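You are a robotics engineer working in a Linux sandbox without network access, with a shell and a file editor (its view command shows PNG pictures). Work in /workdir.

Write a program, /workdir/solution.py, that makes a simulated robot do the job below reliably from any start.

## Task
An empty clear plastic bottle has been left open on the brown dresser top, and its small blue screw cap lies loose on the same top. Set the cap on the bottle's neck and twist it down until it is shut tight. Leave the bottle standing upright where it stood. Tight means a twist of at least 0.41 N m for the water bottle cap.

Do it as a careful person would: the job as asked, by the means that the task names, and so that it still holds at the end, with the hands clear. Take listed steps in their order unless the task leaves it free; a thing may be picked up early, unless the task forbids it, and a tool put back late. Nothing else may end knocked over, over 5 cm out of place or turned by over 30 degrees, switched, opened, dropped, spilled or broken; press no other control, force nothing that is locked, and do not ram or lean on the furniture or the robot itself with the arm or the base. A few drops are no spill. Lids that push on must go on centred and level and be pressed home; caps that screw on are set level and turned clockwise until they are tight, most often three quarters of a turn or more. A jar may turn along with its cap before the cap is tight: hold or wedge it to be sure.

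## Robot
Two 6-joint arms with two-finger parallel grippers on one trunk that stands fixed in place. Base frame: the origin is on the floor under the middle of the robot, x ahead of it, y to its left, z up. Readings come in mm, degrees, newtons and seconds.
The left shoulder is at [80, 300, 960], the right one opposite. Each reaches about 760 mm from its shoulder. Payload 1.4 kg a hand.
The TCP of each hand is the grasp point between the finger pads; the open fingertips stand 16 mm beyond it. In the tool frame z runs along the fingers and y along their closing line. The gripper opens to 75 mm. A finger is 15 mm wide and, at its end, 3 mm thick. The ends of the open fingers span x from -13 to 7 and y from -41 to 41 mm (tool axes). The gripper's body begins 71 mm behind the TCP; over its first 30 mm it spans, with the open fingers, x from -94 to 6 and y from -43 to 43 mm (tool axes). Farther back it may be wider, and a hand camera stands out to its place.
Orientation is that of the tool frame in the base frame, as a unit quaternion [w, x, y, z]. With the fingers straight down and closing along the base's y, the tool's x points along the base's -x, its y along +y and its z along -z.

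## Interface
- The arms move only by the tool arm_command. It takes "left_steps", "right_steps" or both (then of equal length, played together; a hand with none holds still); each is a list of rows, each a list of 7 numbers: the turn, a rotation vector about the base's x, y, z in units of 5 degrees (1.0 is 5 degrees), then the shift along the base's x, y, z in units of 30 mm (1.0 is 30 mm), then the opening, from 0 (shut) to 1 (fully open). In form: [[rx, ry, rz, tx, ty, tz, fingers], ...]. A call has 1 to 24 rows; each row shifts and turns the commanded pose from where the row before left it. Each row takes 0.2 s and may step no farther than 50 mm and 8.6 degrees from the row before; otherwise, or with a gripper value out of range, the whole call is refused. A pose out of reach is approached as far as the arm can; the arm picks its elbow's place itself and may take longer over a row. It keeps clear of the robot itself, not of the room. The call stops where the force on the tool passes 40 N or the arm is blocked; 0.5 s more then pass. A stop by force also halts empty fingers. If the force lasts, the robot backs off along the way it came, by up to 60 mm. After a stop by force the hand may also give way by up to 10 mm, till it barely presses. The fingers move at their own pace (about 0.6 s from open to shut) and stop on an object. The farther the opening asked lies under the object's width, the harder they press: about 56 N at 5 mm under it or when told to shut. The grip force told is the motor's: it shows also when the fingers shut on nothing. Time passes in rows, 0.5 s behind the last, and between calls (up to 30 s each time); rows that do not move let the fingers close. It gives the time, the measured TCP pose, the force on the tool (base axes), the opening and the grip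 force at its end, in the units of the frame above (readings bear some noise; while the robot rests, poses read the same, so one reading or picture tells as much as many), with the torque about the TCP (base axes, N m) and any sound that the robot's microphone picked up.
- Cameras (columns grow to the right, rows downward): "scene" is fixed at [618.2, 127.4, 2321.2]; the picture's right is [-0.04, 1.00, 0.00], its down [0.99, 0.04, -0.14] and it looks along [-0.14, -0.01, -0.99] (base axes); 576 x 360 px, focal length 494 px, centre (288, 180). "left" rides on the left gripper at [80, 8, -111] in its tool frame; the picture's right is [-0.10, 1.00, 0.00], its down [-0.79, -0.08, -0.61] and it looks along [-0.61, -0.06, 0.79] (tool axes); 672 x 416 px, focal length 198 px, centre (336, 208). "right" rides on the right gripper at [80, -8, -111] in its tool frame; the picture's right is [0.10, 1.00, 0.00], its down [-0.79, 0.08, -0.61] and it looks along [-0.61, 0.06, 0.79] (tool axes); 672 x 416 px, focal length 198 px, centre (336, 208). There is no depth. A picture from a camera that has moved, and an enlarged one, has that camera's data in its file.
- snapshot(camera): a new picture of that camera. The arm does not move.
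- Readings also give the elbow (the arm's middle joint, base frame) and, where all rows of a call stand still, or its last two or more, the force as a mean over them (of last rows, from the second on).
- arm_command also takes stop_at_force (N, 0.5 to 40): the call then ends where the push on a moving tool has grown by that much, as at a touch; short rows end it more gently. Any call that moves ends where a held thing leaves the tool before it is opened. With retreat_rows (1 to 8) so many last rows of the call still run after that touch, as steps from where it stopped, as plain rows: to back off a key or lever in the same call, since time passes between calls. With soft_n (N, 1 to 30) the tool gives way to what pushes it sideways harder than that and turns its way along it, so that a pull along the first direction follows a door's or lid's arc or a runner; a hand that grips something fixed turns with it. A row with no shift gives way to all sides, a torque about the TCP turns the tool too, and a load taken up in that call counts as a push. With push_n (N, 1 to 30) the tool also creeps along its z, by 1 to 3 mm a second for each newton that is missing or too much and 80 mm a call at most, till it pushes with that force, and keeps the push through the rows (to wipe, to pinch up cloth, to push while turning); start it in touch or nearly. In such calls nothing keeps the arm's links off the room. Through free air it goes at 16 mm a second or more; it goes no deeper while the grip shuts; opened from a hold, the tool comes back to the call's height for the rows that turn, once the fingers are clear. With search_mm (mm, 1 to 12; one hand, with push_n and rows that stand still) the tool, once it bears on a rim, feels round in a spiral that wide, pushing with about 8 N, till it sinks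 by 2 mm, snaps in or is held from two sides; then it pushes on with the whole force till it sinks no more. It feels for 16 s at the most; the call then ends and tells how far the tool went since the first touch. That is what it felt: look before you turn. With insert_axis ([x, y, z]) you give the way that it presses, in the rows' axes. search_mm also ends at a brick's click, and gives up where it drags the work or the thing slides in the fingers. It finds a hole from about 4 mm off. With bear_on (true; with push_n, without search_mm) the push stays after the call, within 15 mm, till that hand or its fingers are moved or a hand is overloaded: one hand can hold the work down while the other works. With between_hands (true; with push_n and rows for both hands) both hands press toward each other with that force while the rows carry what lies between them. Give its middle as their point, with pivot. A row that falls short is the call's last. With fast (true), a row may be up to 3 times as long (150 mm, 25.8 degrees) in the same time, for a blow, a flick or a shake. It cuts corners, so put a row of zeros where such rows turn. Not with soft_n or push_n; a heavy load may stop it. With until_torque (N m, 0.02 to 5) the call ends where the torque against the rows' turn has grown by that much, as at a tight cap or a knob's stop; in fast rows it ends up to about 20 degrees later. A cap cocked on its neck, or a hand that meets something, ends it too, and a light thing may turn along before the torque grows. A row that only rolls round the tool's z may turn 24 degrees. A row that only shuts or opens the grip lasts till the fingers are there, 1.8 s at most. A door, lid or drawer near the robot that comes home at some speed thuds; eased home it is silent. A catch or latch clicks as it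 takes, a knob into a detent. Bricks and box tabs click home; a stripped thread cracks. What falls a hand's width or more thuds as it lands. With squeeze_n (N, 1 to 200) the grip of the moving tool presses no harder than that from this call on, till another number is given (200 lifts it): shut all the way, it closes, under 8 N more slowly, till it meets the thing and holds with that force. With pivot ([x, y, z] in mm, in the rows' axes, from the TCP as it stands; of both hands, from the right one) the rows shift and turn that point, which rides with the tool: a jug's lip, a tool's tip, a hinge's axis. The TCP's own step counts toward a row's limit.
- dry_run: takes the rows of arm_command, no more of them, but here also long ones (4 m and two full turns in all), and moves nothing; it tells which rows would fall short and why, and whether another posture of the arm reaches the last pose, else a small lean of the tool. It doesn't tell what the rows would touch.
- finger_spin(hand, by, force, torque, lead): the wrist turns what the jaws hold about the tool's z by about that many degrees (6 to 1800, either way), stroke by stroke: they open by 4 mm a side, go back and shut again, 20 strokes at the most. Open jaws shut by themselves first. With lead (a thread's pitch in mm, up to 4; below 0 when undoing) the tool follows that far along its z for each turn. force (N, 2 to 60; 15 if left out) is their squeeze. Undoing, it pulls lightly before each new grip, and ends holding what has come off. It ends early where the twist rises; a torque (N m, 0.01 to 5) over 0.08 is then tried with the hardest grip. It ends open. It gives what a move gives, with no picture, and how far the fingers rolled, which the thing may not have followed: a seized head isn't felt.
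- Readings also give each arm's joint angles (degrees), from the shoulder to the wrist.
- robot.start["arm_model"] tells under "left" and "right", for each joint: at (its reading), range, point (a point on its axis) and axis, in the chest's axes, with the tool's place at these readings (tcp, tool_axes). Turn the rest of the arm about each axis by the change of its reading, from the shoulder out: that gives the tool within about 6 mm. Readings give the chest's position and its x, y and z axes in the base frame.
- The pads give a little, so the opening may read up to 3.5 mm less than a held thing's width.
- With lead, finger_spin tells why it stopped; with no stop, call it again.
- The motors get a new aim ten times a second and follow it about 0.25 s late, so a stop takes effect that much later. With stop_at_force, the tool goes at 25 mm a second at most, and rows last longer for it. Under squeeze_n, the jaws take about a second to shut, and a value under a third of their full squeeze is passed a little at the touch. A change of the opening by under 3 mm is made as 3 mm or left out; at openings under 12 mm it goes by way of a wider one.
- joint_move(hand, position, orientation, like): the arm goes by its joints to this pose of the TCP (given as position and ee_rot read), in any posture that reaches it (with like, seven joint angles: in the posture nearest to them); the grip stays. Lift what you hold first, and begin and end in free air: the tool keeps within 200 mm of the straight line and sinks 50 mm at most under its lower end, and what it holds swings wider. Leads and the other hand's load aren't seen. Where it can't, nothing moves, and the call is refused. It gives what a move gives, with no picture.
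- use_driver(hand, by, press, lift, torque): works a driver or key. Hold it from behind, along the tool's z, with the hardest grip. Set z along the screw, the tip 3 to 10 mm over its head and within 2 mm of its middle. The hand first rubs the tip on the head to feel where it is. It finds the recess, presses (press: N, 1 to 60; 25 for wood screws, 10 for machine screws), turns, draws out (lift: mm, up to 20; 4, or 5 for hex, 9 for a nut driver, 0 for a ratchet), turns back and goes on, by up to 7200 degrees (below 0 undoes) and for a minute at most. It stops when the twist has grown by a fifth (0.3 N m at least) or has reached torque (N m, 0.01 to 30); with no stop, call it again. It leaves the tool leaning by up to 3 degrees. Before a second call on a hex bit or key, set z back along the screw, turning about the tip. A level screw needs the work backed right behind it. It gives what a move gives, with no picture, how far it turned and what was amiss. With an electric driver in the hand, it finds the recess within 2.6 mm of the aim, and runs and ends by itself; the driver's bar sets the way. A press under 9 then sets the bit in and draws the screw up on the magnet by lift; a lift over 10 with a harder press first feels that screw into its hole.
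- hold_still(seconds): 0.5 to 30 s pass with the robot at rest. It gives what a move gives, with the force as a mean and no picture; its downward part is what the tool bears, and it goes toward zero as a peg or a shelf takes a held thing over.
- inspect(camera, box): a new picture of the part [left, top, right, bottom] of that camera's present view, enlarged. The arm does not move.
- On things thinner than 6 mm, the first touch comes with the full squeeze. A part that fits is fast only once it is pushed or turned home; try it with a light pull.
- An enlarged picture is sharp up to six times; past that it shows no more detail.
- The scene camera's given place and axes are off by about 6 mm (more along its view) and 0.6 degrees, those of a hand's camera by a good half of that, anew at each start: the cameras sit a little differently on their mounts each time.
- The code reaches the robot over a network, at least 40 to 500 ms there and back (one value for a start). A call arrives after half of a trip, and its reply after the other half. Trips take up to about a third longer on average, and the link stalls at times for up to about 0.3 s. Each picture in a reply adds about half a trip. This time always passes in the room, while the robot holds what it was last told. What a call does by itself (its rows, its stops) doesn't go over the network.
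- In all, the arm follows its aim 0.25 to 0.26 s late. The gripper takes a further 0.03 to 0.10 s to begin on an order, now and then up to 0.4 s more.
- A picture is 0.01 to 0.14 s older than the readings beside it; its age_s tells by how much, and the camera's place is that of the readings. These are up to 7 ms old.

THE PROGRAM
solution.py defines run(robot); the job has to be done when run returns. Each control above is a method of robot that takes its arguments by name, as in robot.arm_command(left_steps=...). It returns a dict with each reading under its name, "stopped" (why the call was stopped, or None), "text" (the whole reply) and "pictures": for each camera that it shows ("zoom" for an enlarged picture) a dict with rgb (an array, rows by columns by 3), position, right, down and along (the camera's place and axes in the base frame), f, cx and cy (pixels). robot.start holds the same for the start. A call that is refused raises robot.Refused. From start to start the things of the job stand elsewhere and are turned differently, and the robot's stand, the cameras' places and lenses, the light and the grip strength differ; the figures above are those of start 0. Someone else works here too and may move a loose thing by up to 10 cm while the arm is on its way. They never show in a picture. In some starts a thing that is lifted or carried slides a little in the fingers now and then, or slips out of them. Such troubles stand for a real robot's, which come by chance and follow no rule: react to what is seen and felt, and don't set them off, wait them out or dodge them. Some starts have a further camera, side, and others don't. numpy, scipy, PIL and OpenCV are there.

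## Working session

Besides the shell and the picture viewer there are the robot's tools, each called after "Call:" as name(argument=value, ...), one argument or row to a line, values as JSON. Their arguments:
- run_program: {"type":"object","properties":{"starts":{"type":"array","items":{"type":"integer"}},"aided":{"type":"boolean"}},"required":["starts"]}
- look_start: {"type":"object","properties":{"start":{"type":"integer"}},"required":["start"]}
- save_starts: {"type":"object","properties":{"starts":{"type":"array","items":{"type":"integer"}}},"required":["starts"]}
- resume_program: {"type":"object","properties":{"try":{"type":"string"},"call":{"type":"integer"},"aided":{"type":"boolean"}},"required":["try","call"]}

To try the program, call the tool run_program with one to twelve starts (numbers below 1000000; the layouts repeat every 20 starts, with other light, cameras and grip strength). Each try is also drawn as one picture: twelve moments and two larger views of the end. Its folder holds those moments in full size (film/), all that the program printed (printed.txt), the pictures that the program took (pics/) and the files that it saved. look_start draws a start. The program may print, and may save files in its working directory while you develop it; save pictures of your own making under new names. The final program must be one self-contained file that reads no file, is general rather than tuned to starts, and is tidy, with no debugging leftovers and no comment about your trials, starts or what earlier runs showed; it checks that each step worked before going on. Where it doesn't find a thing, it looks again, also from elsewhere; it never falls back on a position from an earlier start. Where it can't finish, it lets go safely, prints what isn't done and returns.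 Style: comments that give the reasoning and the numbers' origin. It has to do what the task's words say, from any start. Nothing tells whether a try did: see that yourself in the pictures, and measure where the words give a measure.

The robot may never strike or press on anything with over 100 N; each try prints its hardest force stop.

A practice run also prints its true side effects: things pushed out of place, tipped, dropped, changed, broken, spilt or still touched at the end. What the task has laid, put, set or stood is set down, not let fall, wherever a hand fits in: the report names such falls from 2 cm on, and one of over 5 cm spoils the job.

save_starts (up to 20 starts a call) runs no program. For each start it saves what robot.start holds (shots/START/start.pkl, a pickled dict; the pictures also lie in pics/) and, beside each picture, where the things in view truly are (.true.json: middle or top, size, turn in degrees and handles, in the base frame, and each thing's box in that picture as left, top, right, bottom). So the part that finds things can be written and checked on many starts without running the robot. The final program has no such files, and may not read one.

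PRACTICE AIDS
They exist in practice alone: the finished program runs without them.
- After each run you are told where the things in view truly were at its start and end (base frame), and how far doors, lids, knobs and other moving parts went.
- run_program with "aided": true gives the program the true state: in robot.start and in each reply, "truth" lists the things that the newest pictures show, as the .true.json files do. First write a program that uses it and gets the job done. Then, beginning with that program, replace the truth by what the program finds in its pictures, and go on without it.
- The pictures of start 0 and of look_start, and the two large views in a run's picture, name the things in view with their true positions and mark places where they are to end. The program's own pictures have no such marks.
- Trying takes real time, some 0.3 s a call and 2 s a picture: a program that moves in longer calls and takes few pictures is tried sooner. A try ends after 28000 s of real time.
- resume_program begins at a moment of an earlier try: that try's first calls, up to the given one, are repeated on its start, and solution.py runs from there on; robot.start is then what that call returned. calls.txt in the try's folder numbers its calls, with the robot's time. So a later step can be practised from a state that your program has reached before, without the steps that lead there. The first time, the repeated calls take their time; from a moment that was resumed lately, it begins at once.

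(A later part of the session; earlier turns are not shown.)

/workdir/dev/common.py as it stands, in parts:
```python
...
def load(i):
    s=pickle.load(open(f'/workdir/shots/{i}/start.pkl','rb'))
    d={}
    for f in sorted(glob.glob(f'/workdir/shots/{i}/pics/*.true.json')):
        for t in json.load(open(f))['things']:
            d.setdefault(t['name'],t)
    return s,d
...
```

```bash
cd /workdir; ls; cd dev; ls -la; cat lib0.py
```

```text
dev
pics
runs
shots
solution.py
start0
total 7372
drwxr-xr-x 2 agent agent    4096 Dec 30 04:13 .
drwxr-xr-x 7 agent agent    4096 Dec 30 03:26 ..
-rw-r--r-- 1 agent agent     480 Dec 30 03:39 common.py
-rw-r--r-- 1 agent agent    1347 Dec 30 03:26 e1.py
-rw-r--r-- 1 agent agent    1368 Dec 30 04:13 e10.py
-rw-r--r-- 1 agent agent    1250 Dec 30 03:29 e2.py
-rw-r--r-- 1 agent agent    1839 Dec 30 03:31 e3.py
-rw-r--r-- 1 agent agent     582 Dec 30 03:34 e4.py
-rw-r--r-- 1 agent agent    1096 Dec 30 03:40 e5.py
-rw-r--r-- 1 agent agent    1759 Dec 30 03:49 e6.py
-rw-r--r-- 1 agent agent    1379 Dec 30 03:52 e7.py
-rw-r--r-- 1 agent agent    1520 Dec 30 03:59 e8.py
-rw-r--r-- 1 agent agent     926 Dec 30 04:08 e9.py
-rw-r--r-- 1 agent agent    1427 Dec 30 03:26 kin.py
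-rw-r--r-- 1 agent agent    3040 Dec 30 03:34 lib0.py
-rw-r--r-- 1 agent agent 1181550 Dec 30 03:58 m.png
-rw-r--r-- 1 agent agent 3118829 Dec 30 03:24 m0.png
-rw-r--r-- 1 agent agent 3157003 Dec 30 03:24 m1.png
-rw-r--r-- 1 agent agent     585 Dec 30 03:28 mont.py
-rw-r--r-- 1 agent agent     766 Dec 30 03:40 t1.py
-rw-r--r-- 1 agent agent     745 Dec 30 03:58 t2.py
-rw-r--r-- 1 agent agent    1079 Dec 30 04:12 t3.py
-rw-r--r-- 1 agent agent    3427 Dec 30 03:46 vis0.py
import numpy as np, pickle, json
from scipy.spatial.transform import Rotation as Rot
np.set_printoptions(precision=1,suppress=True,linewidth=170)
def quat2R(q): return Rot.from_quat([q[1],q[2],q[3],q[0]]).as_matrix()
def R2quat(R):
    q=Rot.from_matrix(R).as_quat(); return [float(q[3]),float(q[0]),float(q[1]),float(q[2])]
def rv(R): return np.degrees(Rot.from_matrix(R).as_rotvec())
def rot(v): return Rot.from_rotvec(np.radians(np.asarray(v,float))).as_matrix()
def tool(yaw,tilt,roll=0):
    return rot([0,0,yaw])@rot([0,-tilt,0])@np.diag([-1.,1,-1])@rot([0,0,roll])
def rad(h,p): return np.degrees(np.arctan2(p[1]-(300 if h=='left' else -300),p[0]-60))
class Bot:
    def __init__(s,robot):
        s.r=robot;s.last=robot.start
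        s.cmd={h:s.pose(h) for h in('left','right')}
        s.grip={h:s.last[h+'_gripper_width']/75 for h in('left','right')}
        s.truth={}
        s.note(robot.start)
    def note(s,r):
        if 'left_position' in r: s.last=r
        t=r.get('truth')
        if t:
            for x in (t['things'] if isinstance(t,dict) else t): s.truth[x['name']]=x
        return r
    def pose(s,h): return np.array(s.last[h+'_position'],float),quat2R(s.last[h+'_ee_rot'])
    def rows(s,h,p,R,g,n):
        p0,R0=s.cmd[h]
        return [[*(rv(R@R0.T)/n/5).tolist(),*((p-p0)/n/30).tolist(),float(g)]]*n
    def move(s,step=30,turn=6,tag='',wait=0,left=None,right=None,**kw):
        goals={h:g for h,g in(('left',left),('right',right)) if g is not None}
        G={}
        n=1
        for h,g in goals.items():
            p=s.cmd[h][0] if g[0] is None else np.array(g[0],float);R=s.cmd[h][1] if g[1] is None else g[1]
            if len(g)>2: s.grip[h]=g[2]
            G[h]=(p,R)
            n=max(n,int(np.ceil(np.linalg.norm(p-s.cmd[h][0])/step)),int(np.ceil(np.linalg.norm(rv(R@s.cmd[h][1].T))/turn)))
        rows={h:s.rows(h,*G[h],s.grip[h],n)+[[0]*6+[float(s.grip[h])]]*wait for h in G}
        for i in range(0,n+wait,24):
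            r=s.note(s.r.arm_command(**{h+'_steps':v[i:i+24] for h,v in rows.items()},**kw))
            if r['stopped']: break
        for h in G:
            s.cmd[h]=G[h]
            s.show(h,tag)
            if r['stopped']: s.cmd[h]=s.pose(h)
        if r['stopped']: print('   STOP',r['stopped'])
        return r
    def show(s,h,tag=''):
        p,R=s.pose(h);r=s.last
        print(f"{tag} t={r['t']} {h[0]} p",p,'err',p-s.cmd[h][0],rv(R@s.cmd[h][1].T),'F',r[h+'_contact_force'],'M',r[h+'_moment'],'w',r[h+'_gripper_width'],r[h+'_finger_force'])
def proj(pic,P):
    d=np.asarray(P,float)-pic['position'];z=d@pic['along']
    return np.stack([pic['cx']+pic['f']*(d@pic['right'])/z,pic['cy']+pic['f']*(d@pic['down'])/z],-1)
def zoom(robot,cam,u,v,k):
    w,h=672/k,416/k
    l=float(np.clip(u-w/2,0,672-w));t=float(np.clip(v-h/2,0,416-h))
    return robot.inspect(camera=cam,box=[l,t,l+w,t+h])
def tr(b,r):
    b.note(r)
    print('    T',[[c for a,c in b.truth[k].items() if a in('centre','yaw','tilt')] for k in('water bottle','water bottle cap') if k in b.truth])
```

```bash
cd /workdir/dev; cat vis0.py; cat e10.py; cat common.py; cat mont.py; ls ../runs; ls ../runs/015_start1
```

```text
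import cv2
from scipy.ndimage import map_coordinates, gaussian_filter1d
from scipy.optimize import least_squares
UP=np.array([0,0,1.])
def unit(v): return np.asarray(v,float)/np.linalg.norm(v)
CAP=[(16.7,-8),(17,-7.5),(17,7),(16.6,7.7),(16,8)]
RING=[(16.3,-.9),(16.9,-.6),(17.1,0),(16.9,.6),(16.3,.9)]
ANG=np.linspace(0,2*np.pi,120,endpoint=False)
def basis(a):
    e=unit(np.cross(a,[1,0,0] if abs(a[0])<.8 else [0,1,0]));return e,np.cross(a,e)
def cloud(prof,c,a):
    e,f=basis(a);circ=np.outer(np.cos(ANG),e)+np.outer(np.sin(ANG),f)
    return np.vstack([c+r*circ+h*a for r,h in prof])
def outline(pic,prof,c,a,n=120):
    hull=cv2.convexHull(proj(pic,cloud(prof,c,a)).astype(np.float32))[:,0].astype(float)
    hull=np.vstack([hull,hull[:1]]);d=np.diff(hull,axis=0);L=np.linalg.norm(d,axis=1);S=np.r_[0,np.cumsum(L)]
    s=(np.arange(n)+.5)/n*S[-1];i=np.searchsorted(S,s)-1
    x=hull[i]+d[i]*((s-S[i])/L[i])[:,None];nn=np.stack([d[i,1],-d[i,0]],1)/L[i,None]
    nn*=np.sign(((x-hull.mean(0))*nn).sum(1))[:,None]
    return x,nn
def blueness(rgb):
    f=rgb.astype(np.float32);return (f[...,2]-f[...,0])
def edges(S,x,nn,reach):
    t=np.arange(-reach-3,reach+3.01,.5)
    P=x[:,None]+nn[:,None]*t[None,:,None]-.5
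    tan=np.stack([-nn[:,1],nn[:,0]],1)[:,None]
    v=sum(map_coordinates(S,[(P+k*tan)[...,1],(P+k*tan)[...,0]],order=1,mode='nearest') for k in(-1,0,1))/3
    g=-gaussian_filter1d(v,2,axis=1,order=1)*2
    j=np.argmax((g*np.exp(-.5*(t/(1.2*reach))**2))[:,6:-6],1)+6;k=np.arange(len(x))
    a,b,c=g[k,j-1],g[k,j],g[k,j+1]
    off=np.clip(.5*(a-c)/np.minimum(a-2*b+c,-1e-6),-1,1)
    return x+nn*(t[j]+.5*off)[:,None],b
def fit(pic,prof,c,a,reaches=(20,10,5,3,3),S=None,sa=10,show=None,notop=False,nobot=False,sp=8):
    S=blueness(pic['rgb']) if S is None else S
    c0=c=np.array(c,float);a0=a=unit(a);H,W=S.shape
    for reach in reaches:
        x,nn=outline(pic,prof,c,a)
        if notop:
            up=unit(proj(pic,c+a)-proj(pic,c));k=(nn@up<.45)&((x-proj(pic,c))@up<(proj(pic,c+5*a)-proj(pic,c))@up);x,nn=x[k],nn[k]
        if nobot:
            up=unit(proj(pic,c+a)-proj(pic,c));k=nn@up>-.3;x,nn=x[k],nn[k]
        e,g=edges(S,x,nn,reach)
        ok=(g>2.5)&(x[:,0]>3)&(x[:,0]<W-3)&(x[:,1]>3)&(x[:,1]<H-3)
        E,N=e[ok],nn[ok];e1,e2=basis(a0);w=np.minimum(g[ok]/12,1)
        def un(p): return p[:3],unit(a0+np.radians(p[3])*e1+np.radians(p[4])*e2)
        def res(p):
            return np.r_[w*((E*N).sum(1)-(proj(pic,cloud(prof,*un(p)))@N.T).max(0)),p[3:]/sa,(p[:3]-c0)/sp]
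        r=least_squares(res,np.r_[c,np.degrees(a@e1),np.degrees(a@e2)],loss='cauchy',f_scale=max(.5,reach/5),diff_step=1e-6,max_nfev=12)
        c,a=un(r.x)
    d=np.abs(r.fun[:-5]/w)
    if show is not None:
        for p in outline(pic,prof,c,a,200)[0]: cv2.circle(show,tuple(int(round((v-.5)*16)) for v in p),12,(255,255,0),-1,cv2.LINE_AA,4)
    return c,a,(d<1).sum()/len(x),np.median(d)
def ray(pic,u,v): return unit(pic['along']+pic['right']*(u-pic['cx'])/pic['f']+pic['down']*(v-pic['cy'])/pic['f'])
def blobs(pic,dia=34,thr=.25,amin=200):
    f=cv2.GaussianBlur(pic['rgb'].astype(np.float32),(0,0),1);m=((f[...,2]-f[...,0])/(f[...,2]+f[...,0]+20)>thr).astype(np.uint8)
    n,lab,st,ce=cv2.connectedComponentsWithStats(m);out=[]
    for i in range(1,n):
        x,y,w,h,A=st[i]
        if A>amin: 
            d=ray(pic,x+w/2,y+h/2);out.append(pic['position']+d*pic['f']*dia/w/(d@pic['along']))
    return out
def run(robot):
    b=Bot(robot)
    import io,contextlib
    def q(**k):
        with contextlib.redirect_stdout(io.StringIO()): return b.move(**k)
    q(left=([370,300,1030],tool(0,5)),right=([370,-300,1030],tool(0,5)))
    pl=[390,240,1170];pr=[390,-170,1170]
    q(left=(pl,tool(rad('left',pl),55)),right=(pr,tool(rad('right',pr),55)))
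    log=[]
    for c in('left','right'):
        r=robot.snapshot(camera=c);b.note(r);log.append((c+'_look',r['pictures'][c],dict(b.last),dict(b.truth)))
        r=zoom(robot,c,336,195,4);log.append((c+'_tips',r['pictures']['zoom'],dict(b.last),dict(b.truth)))
    bot=np.array(b.truth['water bottle']['centre']);cap=np.array(b.truth['water bottle cap']['centre'])
    y=rad('right',bot);R=tool(y,85);g=np.array([bot[0],bot[1],1037.]);hz=tool(y,90)[:,2]
    q(right=(g-hz*110+[0,0,35],R),left=([330,300,1150],tool(0,50)))
    r=robot.snapshot(camera='right');b.note(r);log.append(('bot_far',r['pictures']['right'],dict(b.last),dict(b.truth)))
    r=zoom(robot,'right',336,95,2.2);log.append(('bot_zoom',r['pictures']['zoom'],dict(b.last),dict(b.truth)))
    q(right=([380,-170,1130],tool(20,80)))
    R=tool(rad('left',cap),43)
    q(left=(cap-R[:,2]*75+[0,0,10],R))
    r=robot.snapshot(camera='left');b.note(r);log.append(('cap_far',r['pictures']['left'],dict(b.last),dict(b.truth)))
    pickle.dump(log,open('log.pkl','wb'))
import json,glob,pickle,numpy as np
def load(i):
    s=pickle.load(open(f'/workdir/shots/{i}/start.pkl','rb'))
    d={}
    for f in sorted(glob.glob(f'/workdir/shots/{i}/pics/*.true.json')):
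        for t in json.load(open(f))['things']:
            d.setdefault(t['name'],t)
    return s,d
import cv2
def loadpic(f):
    j=json.load(open(f[:-4]+'.json'));p={k:(np.array(v) if isinstance(v,list) else v) for k,v in j.items()}
    p['rgb']=cv2.imread(f)[...,::-1].copy();return p
import sys,cv2,numpy as np,os
out,cols=sys.argv[1],int(sys.argv[2]);W=int(os.environ.get('W',672));H=W*416//672
ims=[]
for f in sys.argv[3:]:
    im=cv2.imread(f);s=min(W/im.shape[1],H/im.shape[0]);im=cv2.resize(im,None,fx=s,fy=s,interpolation=cv2.INTER_AREA)
    c=np.zeros((H,W,3),np.uint8);c[:im.shape[0],:im.shape[1]]=im[:H,:W]
    t=f.split('/');cv2.putText(c,(t[-3][-7:]+' ' if len(t)>2 else '')+t[-1][:-4],(4,14),0,0.45,(0,255,255),1);ims.append(c)
while len(ims)%cols: ims.append(ims[0]*0)
cv2.imwrite(out,np.vstack([np.hstack(ims[i:i+cols]) for i in range(0,len(ims),cols)]))
002_start1
003_start17
004_start17
005_start17
006_start17
007_start17
008_start17
009_start17
010_start17
011_start17
012_start17
013_start17
014_start17
015_start1
015_start10
015_start11
015_start13
015_start14
015_start19
015_start6
015_start8
calls.txt
film
film.png
log.pkl
pics
printed.txt
solution.py
```

```bash
cd /workdir/dev; cat e3.py; echo ------; cat e6.py; echo ------; cat e8.py; echo -----; cat kin.py; ls ../runs/015_start1/pics; cat ../runs/015_start1/calls.txt | head -20
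```

```text
def run(robot):
    b=Bot(robot)
    bot=np.array(b.truth['water bottle']['centre']);cap=np.array(b.truth['water bottle cap']['centre'])
    def tr(r):
        b.note(r)
        for k in('water bottle','water bottle cap'): print('   ',k,[c for a,c in b.truth[k].items() if a in('centre','yaw','tilt')])
    def fix(h,p,R,tag):
        b.move(**{h:(p,R)},tag=tag)
        for i in range(2):
            e=p-b.pose(h)[0]
            if np.linalg.norm(e)<1.5: break
            b.move(**{h:(b.cmd[h][0]+e,None)},tag=' fix')
    b.move(left=([370,300,1030],tool(0,5)),right=([370,-300,1030],tool(0,5)),tag='up')
    y=rad('right',bot);R=tool(y,90);g=np.array([bot[0],bot[1],1045.]);hz=R[:,2]
    yl=rad('left',cap);RL=tool(yl,45)
    b.move(right=(g-hz*130+[0,0,40],R),left=([450,280,1050],RL),tag='prebot')
    fix('right',g-hz*60,R,'prebot')
    fix('right',g+hz*15,R,'in')
    tr(robot.snapshot(camera='right'))
    b.move(right=(None,None,0),squeeze_n=20,wait=5,tag='close')
    tr(robot.snapshot(camera='right'))
    b.move(left=(cap-RL[:,2]*50,RL,.8),tag='precap')
    fix('left',cap+[0,0,4],RL,'atcap')
    tr(zoom(robot,'left',336,200,3))
    b.move(left=(None,None,0),squeeze_n=20,wait=5,tag='close')
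    tr(zoom(robot,'left',336,200,3))
    b.move(left=(b.cmd['left'][0]+[0,0,50],None),right=(b.cmd['right'][0]+[0,0,50],None),tag='lift')
    tr(zoom(robot,'left',336,200,3))
    W=np.array([360,130,1000.])
    RL=tool(rad('left',W),45);R=tool(rad('right',W),90)
    b.move(left=([400,300,1100],tool(0,45)),tag='back')
    b.move(right=([360,60,1080],tool(rad('right',[360,60]),90)),tag='back')
    b.move(right=(W-[0,0,100]+R[:,2]*15,R),tag='work')
    tr(robot.snapshot(camera='right'))
    b.move(left=(W+[0,0,45],RL),tag='work')
    tr(robot.snapshot(camera='left'));robot.snapshot(camera='scene');robot.snapshot(camera='right')
------
def run(robot):
    b=Bot(robot)
    b.grip={'left':0,'right':0}
    st={}
    def meas():
        r=zoom(robot,'left',336,172,4);tr(b,r);pic=r['pictures']['zoom'];p,R=b.pose('left')
        if not st:
            st['r']=min(blobs(pic),key=lambda p:np.linalg.norm(p-[360,129,985]));st['c']=R.T@np.array([-1,0,-8.]);st['ra']=UP;st['ca']=R.T@UP
        r,ra,q,m=fit(pic,RING,st['r'],st['ra'],notop=True)
        c,ca,q2,m2=fit(pic,CAP,p+R@st['c'],R@st['ca'],notop=True)
        st.update(r=r,ra=ra,c=R.T@(c-p),ca=R.T@ca)
        d=(c-8*ca)-(r+17*ra);h=d@ra;lat=d-h*ra
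        dd=unit(R[:,2]-ra*(R[:,2]@ra));F=np.array([dd,np.cross(ra,dd)])
        print('   h %.1f'%h,'lat',F@lat,'tilt',F@(ca-ra)*57.3,'q %.2f %.2f'%(q,q2),st['c'])
        assert np.linalg.norm(lat)<15
        return h,lat,ra,ca,c,dd
    def rel(d,R=None,**kw): return b.move(left=(b.cmd['left'][0]+np.array(d,float),R),**kw)
    def turn(dR,c): 
        p=b.pose('left')[0];return (dR-np.eye(3))@(p-c)
    rel([4,-3,-18],tag='dn',step=8)
    for goal in (9,5,3):
        h,lat,ra,ca,c,dd=meas()
        dR=rot(np.degrees(np.cross(ca,unit(ra+dd*np.tan(np.radians(12)))))*(goal>2))
        rel(-lat+3*dd+(goal-h)*ra+turn(dR,c-8*ca),dR@b.cmd['left'][1],tag='dn',step=2,turn=3,wait=1)
    h,lat,ra,ca,c,dd=meas()
    rel(-(h+3)*ra-2*dd,tag='touch',step=2)
    n=0
    for k in range(5):
        h,lat,ra,ca,c,dd=meas()
        if h<-3: break
        rel(-5*dd-1.5*ra,tag='hook',step=2);n+=1
    for k in range(2):
        dR=rot(np.degrees(np.cross(ca,ra))*(.5 if k==0 else 1))
        rel(-5*ra+dd*n*2+turn(dR,c),dR@b.cmd['left'][1],tag='level',step=1,turn=2)
        h,lat,ra,ca,c,dd=meas()
    b.show('right')
    if h<-5:
        b.move(left=(None,None,.7),wait=3,tag='open')
        meas()
------
def run(robot):
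    b=Bot(robot)
    b.grip={'left':.7,'right':0}
    p,R=b.pose('left')
    b.move(left=(p+[0,0,45],R,.8),tag='up',step=15)
    W=np.array([385,200,930.]);Rr=tool(rad('right',W),90)
    b.move(right=(W-[0,0,101]+15*Rr[:,2],Rr),step=10)
    c=W+[0,0,-2];ca=UP;yaw=rad('left',c)
    b.move(left=(c+ca*35,tool(yaw,0,-80)),tag='axial')
    def look(reach=(40,20,10,5,3,3)):
        nonlocal c,ca
        r=zoom(robot,'left',336,185,4);tr(b,r);pic=r['pictures']['zoom']
        if reach[0]>40: c=min(blobs(pic),key=lambda p:np.linalg.norm(p-c))
        c,ca,q,m=fit(pic,CAP,c,ca,nobot=True,reaches=reach)
        p,R=b.pose('left');print('   cap in tool',R.T@(c-p),R.T@ca*57.3,round(q,2))
    def servo(goal):
        p,R=b.pose('left');d=c+ca*goal-p;assert np.linalg.norm(d)<45
        b.move(left=(b.cmd['left'][0]+d,rot(np.degrees(np.cross(-R[:,2],ca)))@b.cmd['left'][1]),tag='servo',step=4)
    look((41,20,10,5,3,3));servo(18)
    for k in range(3):
        look();servo(10);look()
        b.move(left=(None,None,0),squeeze_n=30,wait=2,tag='close')
        look()
        for j in range(4):
            r=b.move(left=(b.cmd['left'][0]-ca*.8,rot(-ca*40)@b.cmd['left'][1]),turn=8,tag='twist',until_torque=.5)
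            tr(b,r)
            if r['stopped']: break
        b.show('right')
        look()
        if r['stopped']: print(r['text'][-300:]);return
        b.move(left=(None,None,.8),wait=1,tag='open')
        b.move(left=(b.cmd['left'][0]+ca*8,rot(ca*160)@b.cmd['left'][1]),turn=8,tag='back')
-----
import numpy as np
from scipy.spatial.transform import Rotation as Rot
from scipy.optimize import least_squares
class Kin:
    def __init__(s,m,chest):
        s.at=np.array(m['at']);s.rng=np.array(m['range']);s.pt=np.array(m['point'])+chest
        s.ax=np.array(m['axis']);s.tcp=np.array(m['tcp'])+chest;s.R=Rot.from_matrix(np.array(m['tool_axes']).T).as_matrix()
        s.idx=[0,1,3,4,5,6]
    def fk(s,q,pts=False):
        R=np.eye(3);t=np.zeros(3);P=[]
        for i in s.idx:
            P.append(R@s.pt[i]+t)
            a=s.ax[i]/np.linalg.norm(s.ax[i]);Ri=Rot.from_rotvec(a*np.radians(q[i]-s.at[i])).as_matrix()
            t=t+R@(s.pt[i]-Ri@s.pt[i]);R=R@Ri
        return (R@s.tcp+t,R@s.R,np.array(P)) if pts else (R@s.tcp+t,R@s.R)
    def ik(s,p,R,q0=None,m=0):
        q0=s.at if q0 is None else np.array(q0,float)
        lo,hi=s.rng[s.idx,0]+m,s.rng[s.idx,1]-m
        def full(x):
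            q=np.zeros(7);q[s.idx]=x;return q
        def f(x):
            pp,RR=s.fk(full(x));return np.r_[pp-p,200*Rot.from_matrix(RR@R.T).as_rotvec()]
        r=least_squares(f,np.clip(q0[s.idx],lo+.1,hi-.1),bounds=(lo,hi))
        return full(r.x),np.linalg.norm(r.fun)
def tool(yaw,tilt,roll=0):
    # tilt 0: straight down; 90: horizontal towards yaw
    return (Rot.from_euler('z',yaw,degrees=True)*Rot.from_euler('y',-tilt,degrees=True)).as_matrix()@np.diag([-1.,1,-1])@Rot.from_euler('z',roll,degrees=True).as_matrix()
000_left.json
000_left.png
000_right.json
000_right.png
000_scene.json
000_scene.png
000_side.json
000_side.png
003_left.json
003_left.png
004_zoom.json
004_zoom.png
005_right.json
005_right.png
006_zoom.json
006_zoom.png
009_right.json
009_right.png
010_zoom.json
010_zoom.png
014_left.json
014_left.png
1 1.8 s arm_command
2 4.4 s arm_command
3 4.5 s snapshot
4 4.6 s inspect
5 4.7 s snapshot
6 4.9 s inspect
7 7.1 s arm_command
8 7.2 s snapshot
9 7.3 s inspect
10 9.6 s arm_command
11 12.2 s arm_command
12 12.3 s snapshot
```

```bash
cd /workdir/dev; cat > d1.py <<'E'
import pickle,cv2,numpy as np,sys
ims=[]
for s in (1,6,10,13,14,19):
    L=pickle.load(open(f'../runs/015_start{s}/log.pkl','rb'))
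    for tag,p,r,t in L:
        if tag in sys.argv[1:]:
            im=p['rgb'][...,::-1].copy();cv2.putText(im,f'{s} {tag}',(4,14),0,.5,(0,255,255),1);ims.append(cv2.resize(im,None,fx=.75,fy=.75,interpolation=cv2.INTER_AREA))
n=len(sys.argv)-1
n=3 if n==1 else (4 if n==2 else n)
cv2.imwrite('m.png',np.vstack([np.hstack(ims[i:i+n]) for i in range(0,len(ims),n)]))
E
python3 d1.py left_look right_look
```

```text
(no output)
```

View /workdir/dev/m.png

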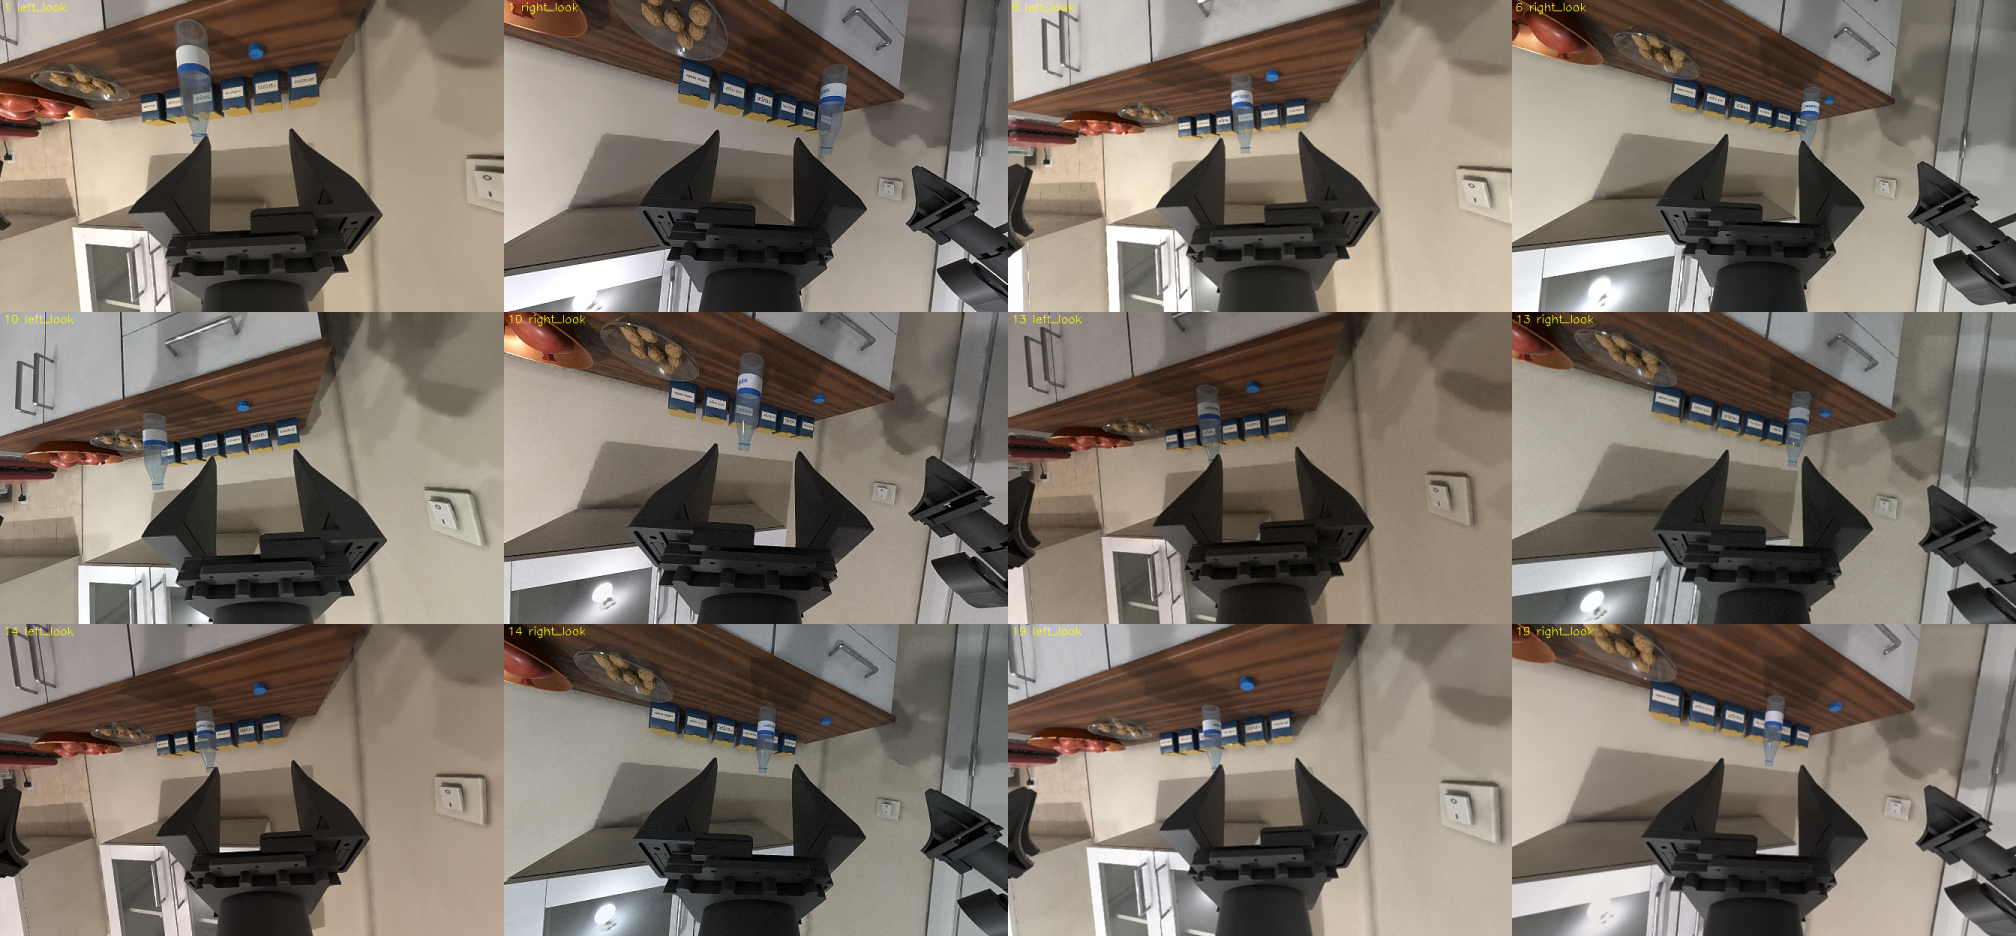

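```bash
cd /workdir/dev; python3 d1.py bot_far bot_zoom cap_far left_tips; python3 - <<'E'
import pickle,numpy as np
np.set_printoptions(precision=1,suppress=True,linewidth=170)
L=pickle.load(open('../runs/015_start1/log.pkl','rb'))
for tag,p,r,t in L: print(tag,{k:(v if k!='rgb' else v.shape) for k,v in p.items()})
print(L[4][3]['water bottle']); print(L[4][2].keys())
E
```

```text
left_look {'position': array([ 255.9,  272.3, 1168.6]), 'right': array([0.2, 1. , 0.1]), 'down': array([-0.1, -0.1,  1. ]), 'along': array([ 1. , -0.2,  0. ]), 'f': 197.5, 'cx': 336.0, 'cy': 208.0, 'age_s': 0.047, 'rgb': (416, 672, 3)}
left_tips {'position': array([ 255.9,  272.3, 1168.6]), 'right': array([0.2, 1. , 0.1]), 'down': array([-0.1, -0.1,  1. ]), 'along': array([ 1. , -0.2,  0. ]), 'f': 789.9, 'cx': 336.0, 'cy': 260.0, 'age_s': 0.043, 'rgb': (416, 672, 3)}
right_look {'position': array([ 266.1, -227.9, 1164.7]), 'right': array([-0.4,  0.9, -0.1]), 'down': array([-0.1,  0.1,  1. ]), 'along': array([0.9, 0.4, 0. ]), 'f': 197.5, 'cx': 336.0, 'cy': 208.0, 'age_s': 0.023, 'rgb': (416, 672, 3)}
right_tips {'position': array([ 266.1, -227.9, 1164.7]), 'right': array([-0.4,  0.9, -0.1]), 'down': array([-0.1,  0.1,  1. ]), 'along': array([0.9, 0.4, 0. ]), 'f': 789.9, 'cx': 336.0, 'cy': 260.0, 'age_s': 0.04, 'rgb': (416, 672, 3)}
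bot_far {'position': array([ 366.6,  -47.5, 1005. ]), 'right': array([-0.6,  0.8, -0.1]), 'down': array([-0.5, -0.3,  0.8]), 'along': array([0.6, 0.6, 0.5]), 'f': 197.5, 'cx': 336.0, 'cy': 208.0, 'age_s': 0.021, 'rgb': (416, 672, 3)}
bot_zoom {'position': array([ 366.5,  -47.5, 1004.9]), 'right': array([-0.6,  0.8, -0.1]), 'down': array([-0.5, -0.3,  0.8]), 'along': array([0.6, 0.6, 0.5]), 'f': 434.5, 'cx': 336.0, 'cy': 456.6, 'age_s': 0.05, 'rgb': (416, 672, 3)}
cap_far {'position': array([ 432.4,  256.3, 1023.1]), 'right': array([0.2, 1. , 0.1]), 'down': array([ 0.2, -0.1,  1. ]), 'along': array([ 1. , -0.2, -0.2]), 'f': 197.5, 'cx': 336.0, 'cy': 208.0, 'age_s': 0.051, 'rgb': (416, 672, 3)}
{'name': 'water bottle', 'centre': [533.0, 107.0, 1033.0], 'size': [60.0, 60.0, 223.0], 'yaw': 47.0, 'tilt': 0, 'foot_top_z': [922.0, 1145.0]}
dict_keys(['stopped', 'text', 't', 'left_position', 'left_ee_rot', 'left_contact_force', 'left_moment', 'left_gripper_width', 'left_finger_force', 'left_joint angles', 'left_elbow', 'right_position', 'right_ee_rot', 'right_contact_force', 'right_moment', 'right_gripper_width', 'right_finger_force', 'right_joint angles', 'right_elbow', "left joints allow a turn about the tool's z of", "right joints allow a turn about the tool's z of", 'chest position', 'chest axes', 'truth', 'pictures'])
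```

View /workdir/dev/m.png

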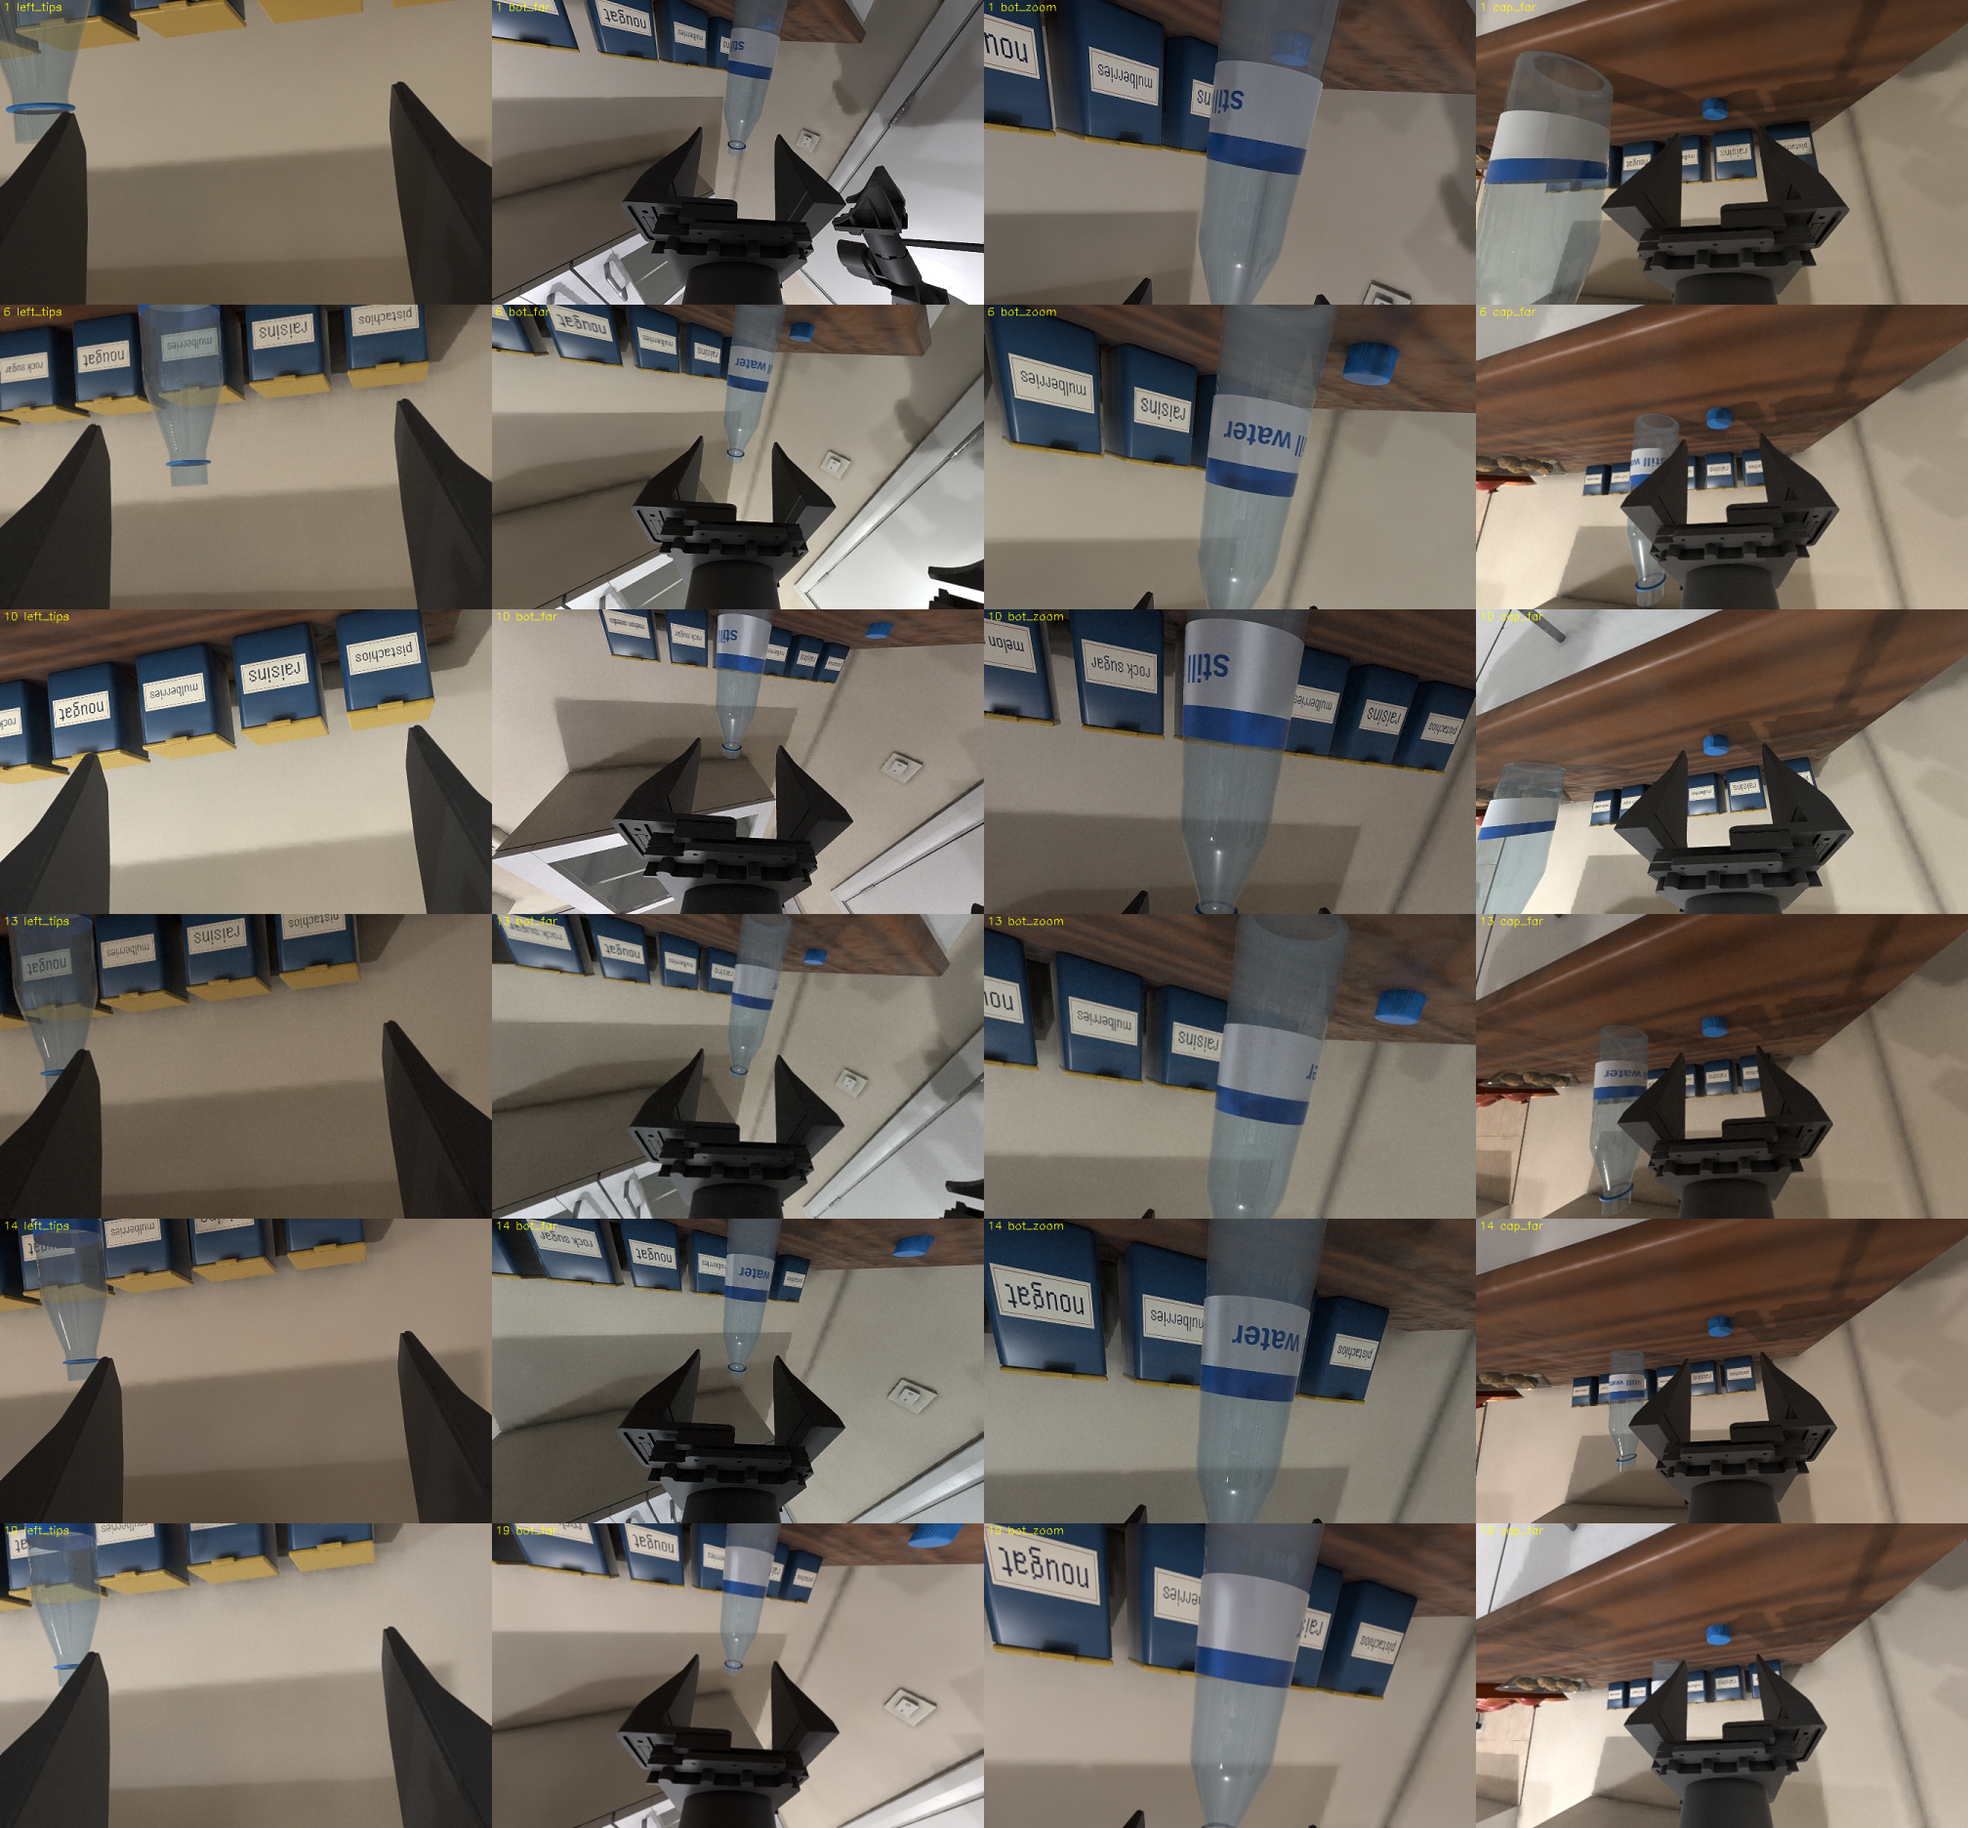

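```bash
cd /workdir/dev; cat > d2.py <<'E'
import pickle,cv2,numpy as np,sys
ims=[]
for s in (1,6,10,13,14,19):
    L=pickle.load(open(f'../runs/015_start{s}/log.pkl','rb'))
    row=[]
    for tag,p,r,t in L:
        if tag in ('bot_zoom','right_look'):
            f=cv2.GaussianBlur(p['rgb'].astype(np.float32),(0,0),.8)
            a=np.log(f[...,2]+8)-np.log(f[...,1]+8);b=np.log(f[...,2]+8)-np.log(f[...,0]+8)
            for x in (a/1.0,b/2.0):
                im=cv2.applyColorMap(np.clip(x*255,0,255).astype(np.uint8),cv2.COLORMAP_TURBO)
                if tag=='right_look': im=cv2.resize(im[:208,180:516],None,fx=2,fy=2,interpolation=cv2.INTER_NEAREST)
                row.append(cv2.resize(im,None,fx=.5,fy=.5,interpolation=cv2.INTER_AREA))
    ims.append(np.hstack(row))
bar=cv2.applyColorMap(np.tile(np.linspace(0,255,ims[0].shape[1]).astype(np.uint8),(14,1)),cv2.COLORMAP_TURBO)
for k in range(1,10): bar[:,int(k*ims[0].shape[1]/10)]=255
cv2.imwrite('m.png',np.vstack(ims+[bar]))
E
python3 d2.py
```

```text
(no output)
```

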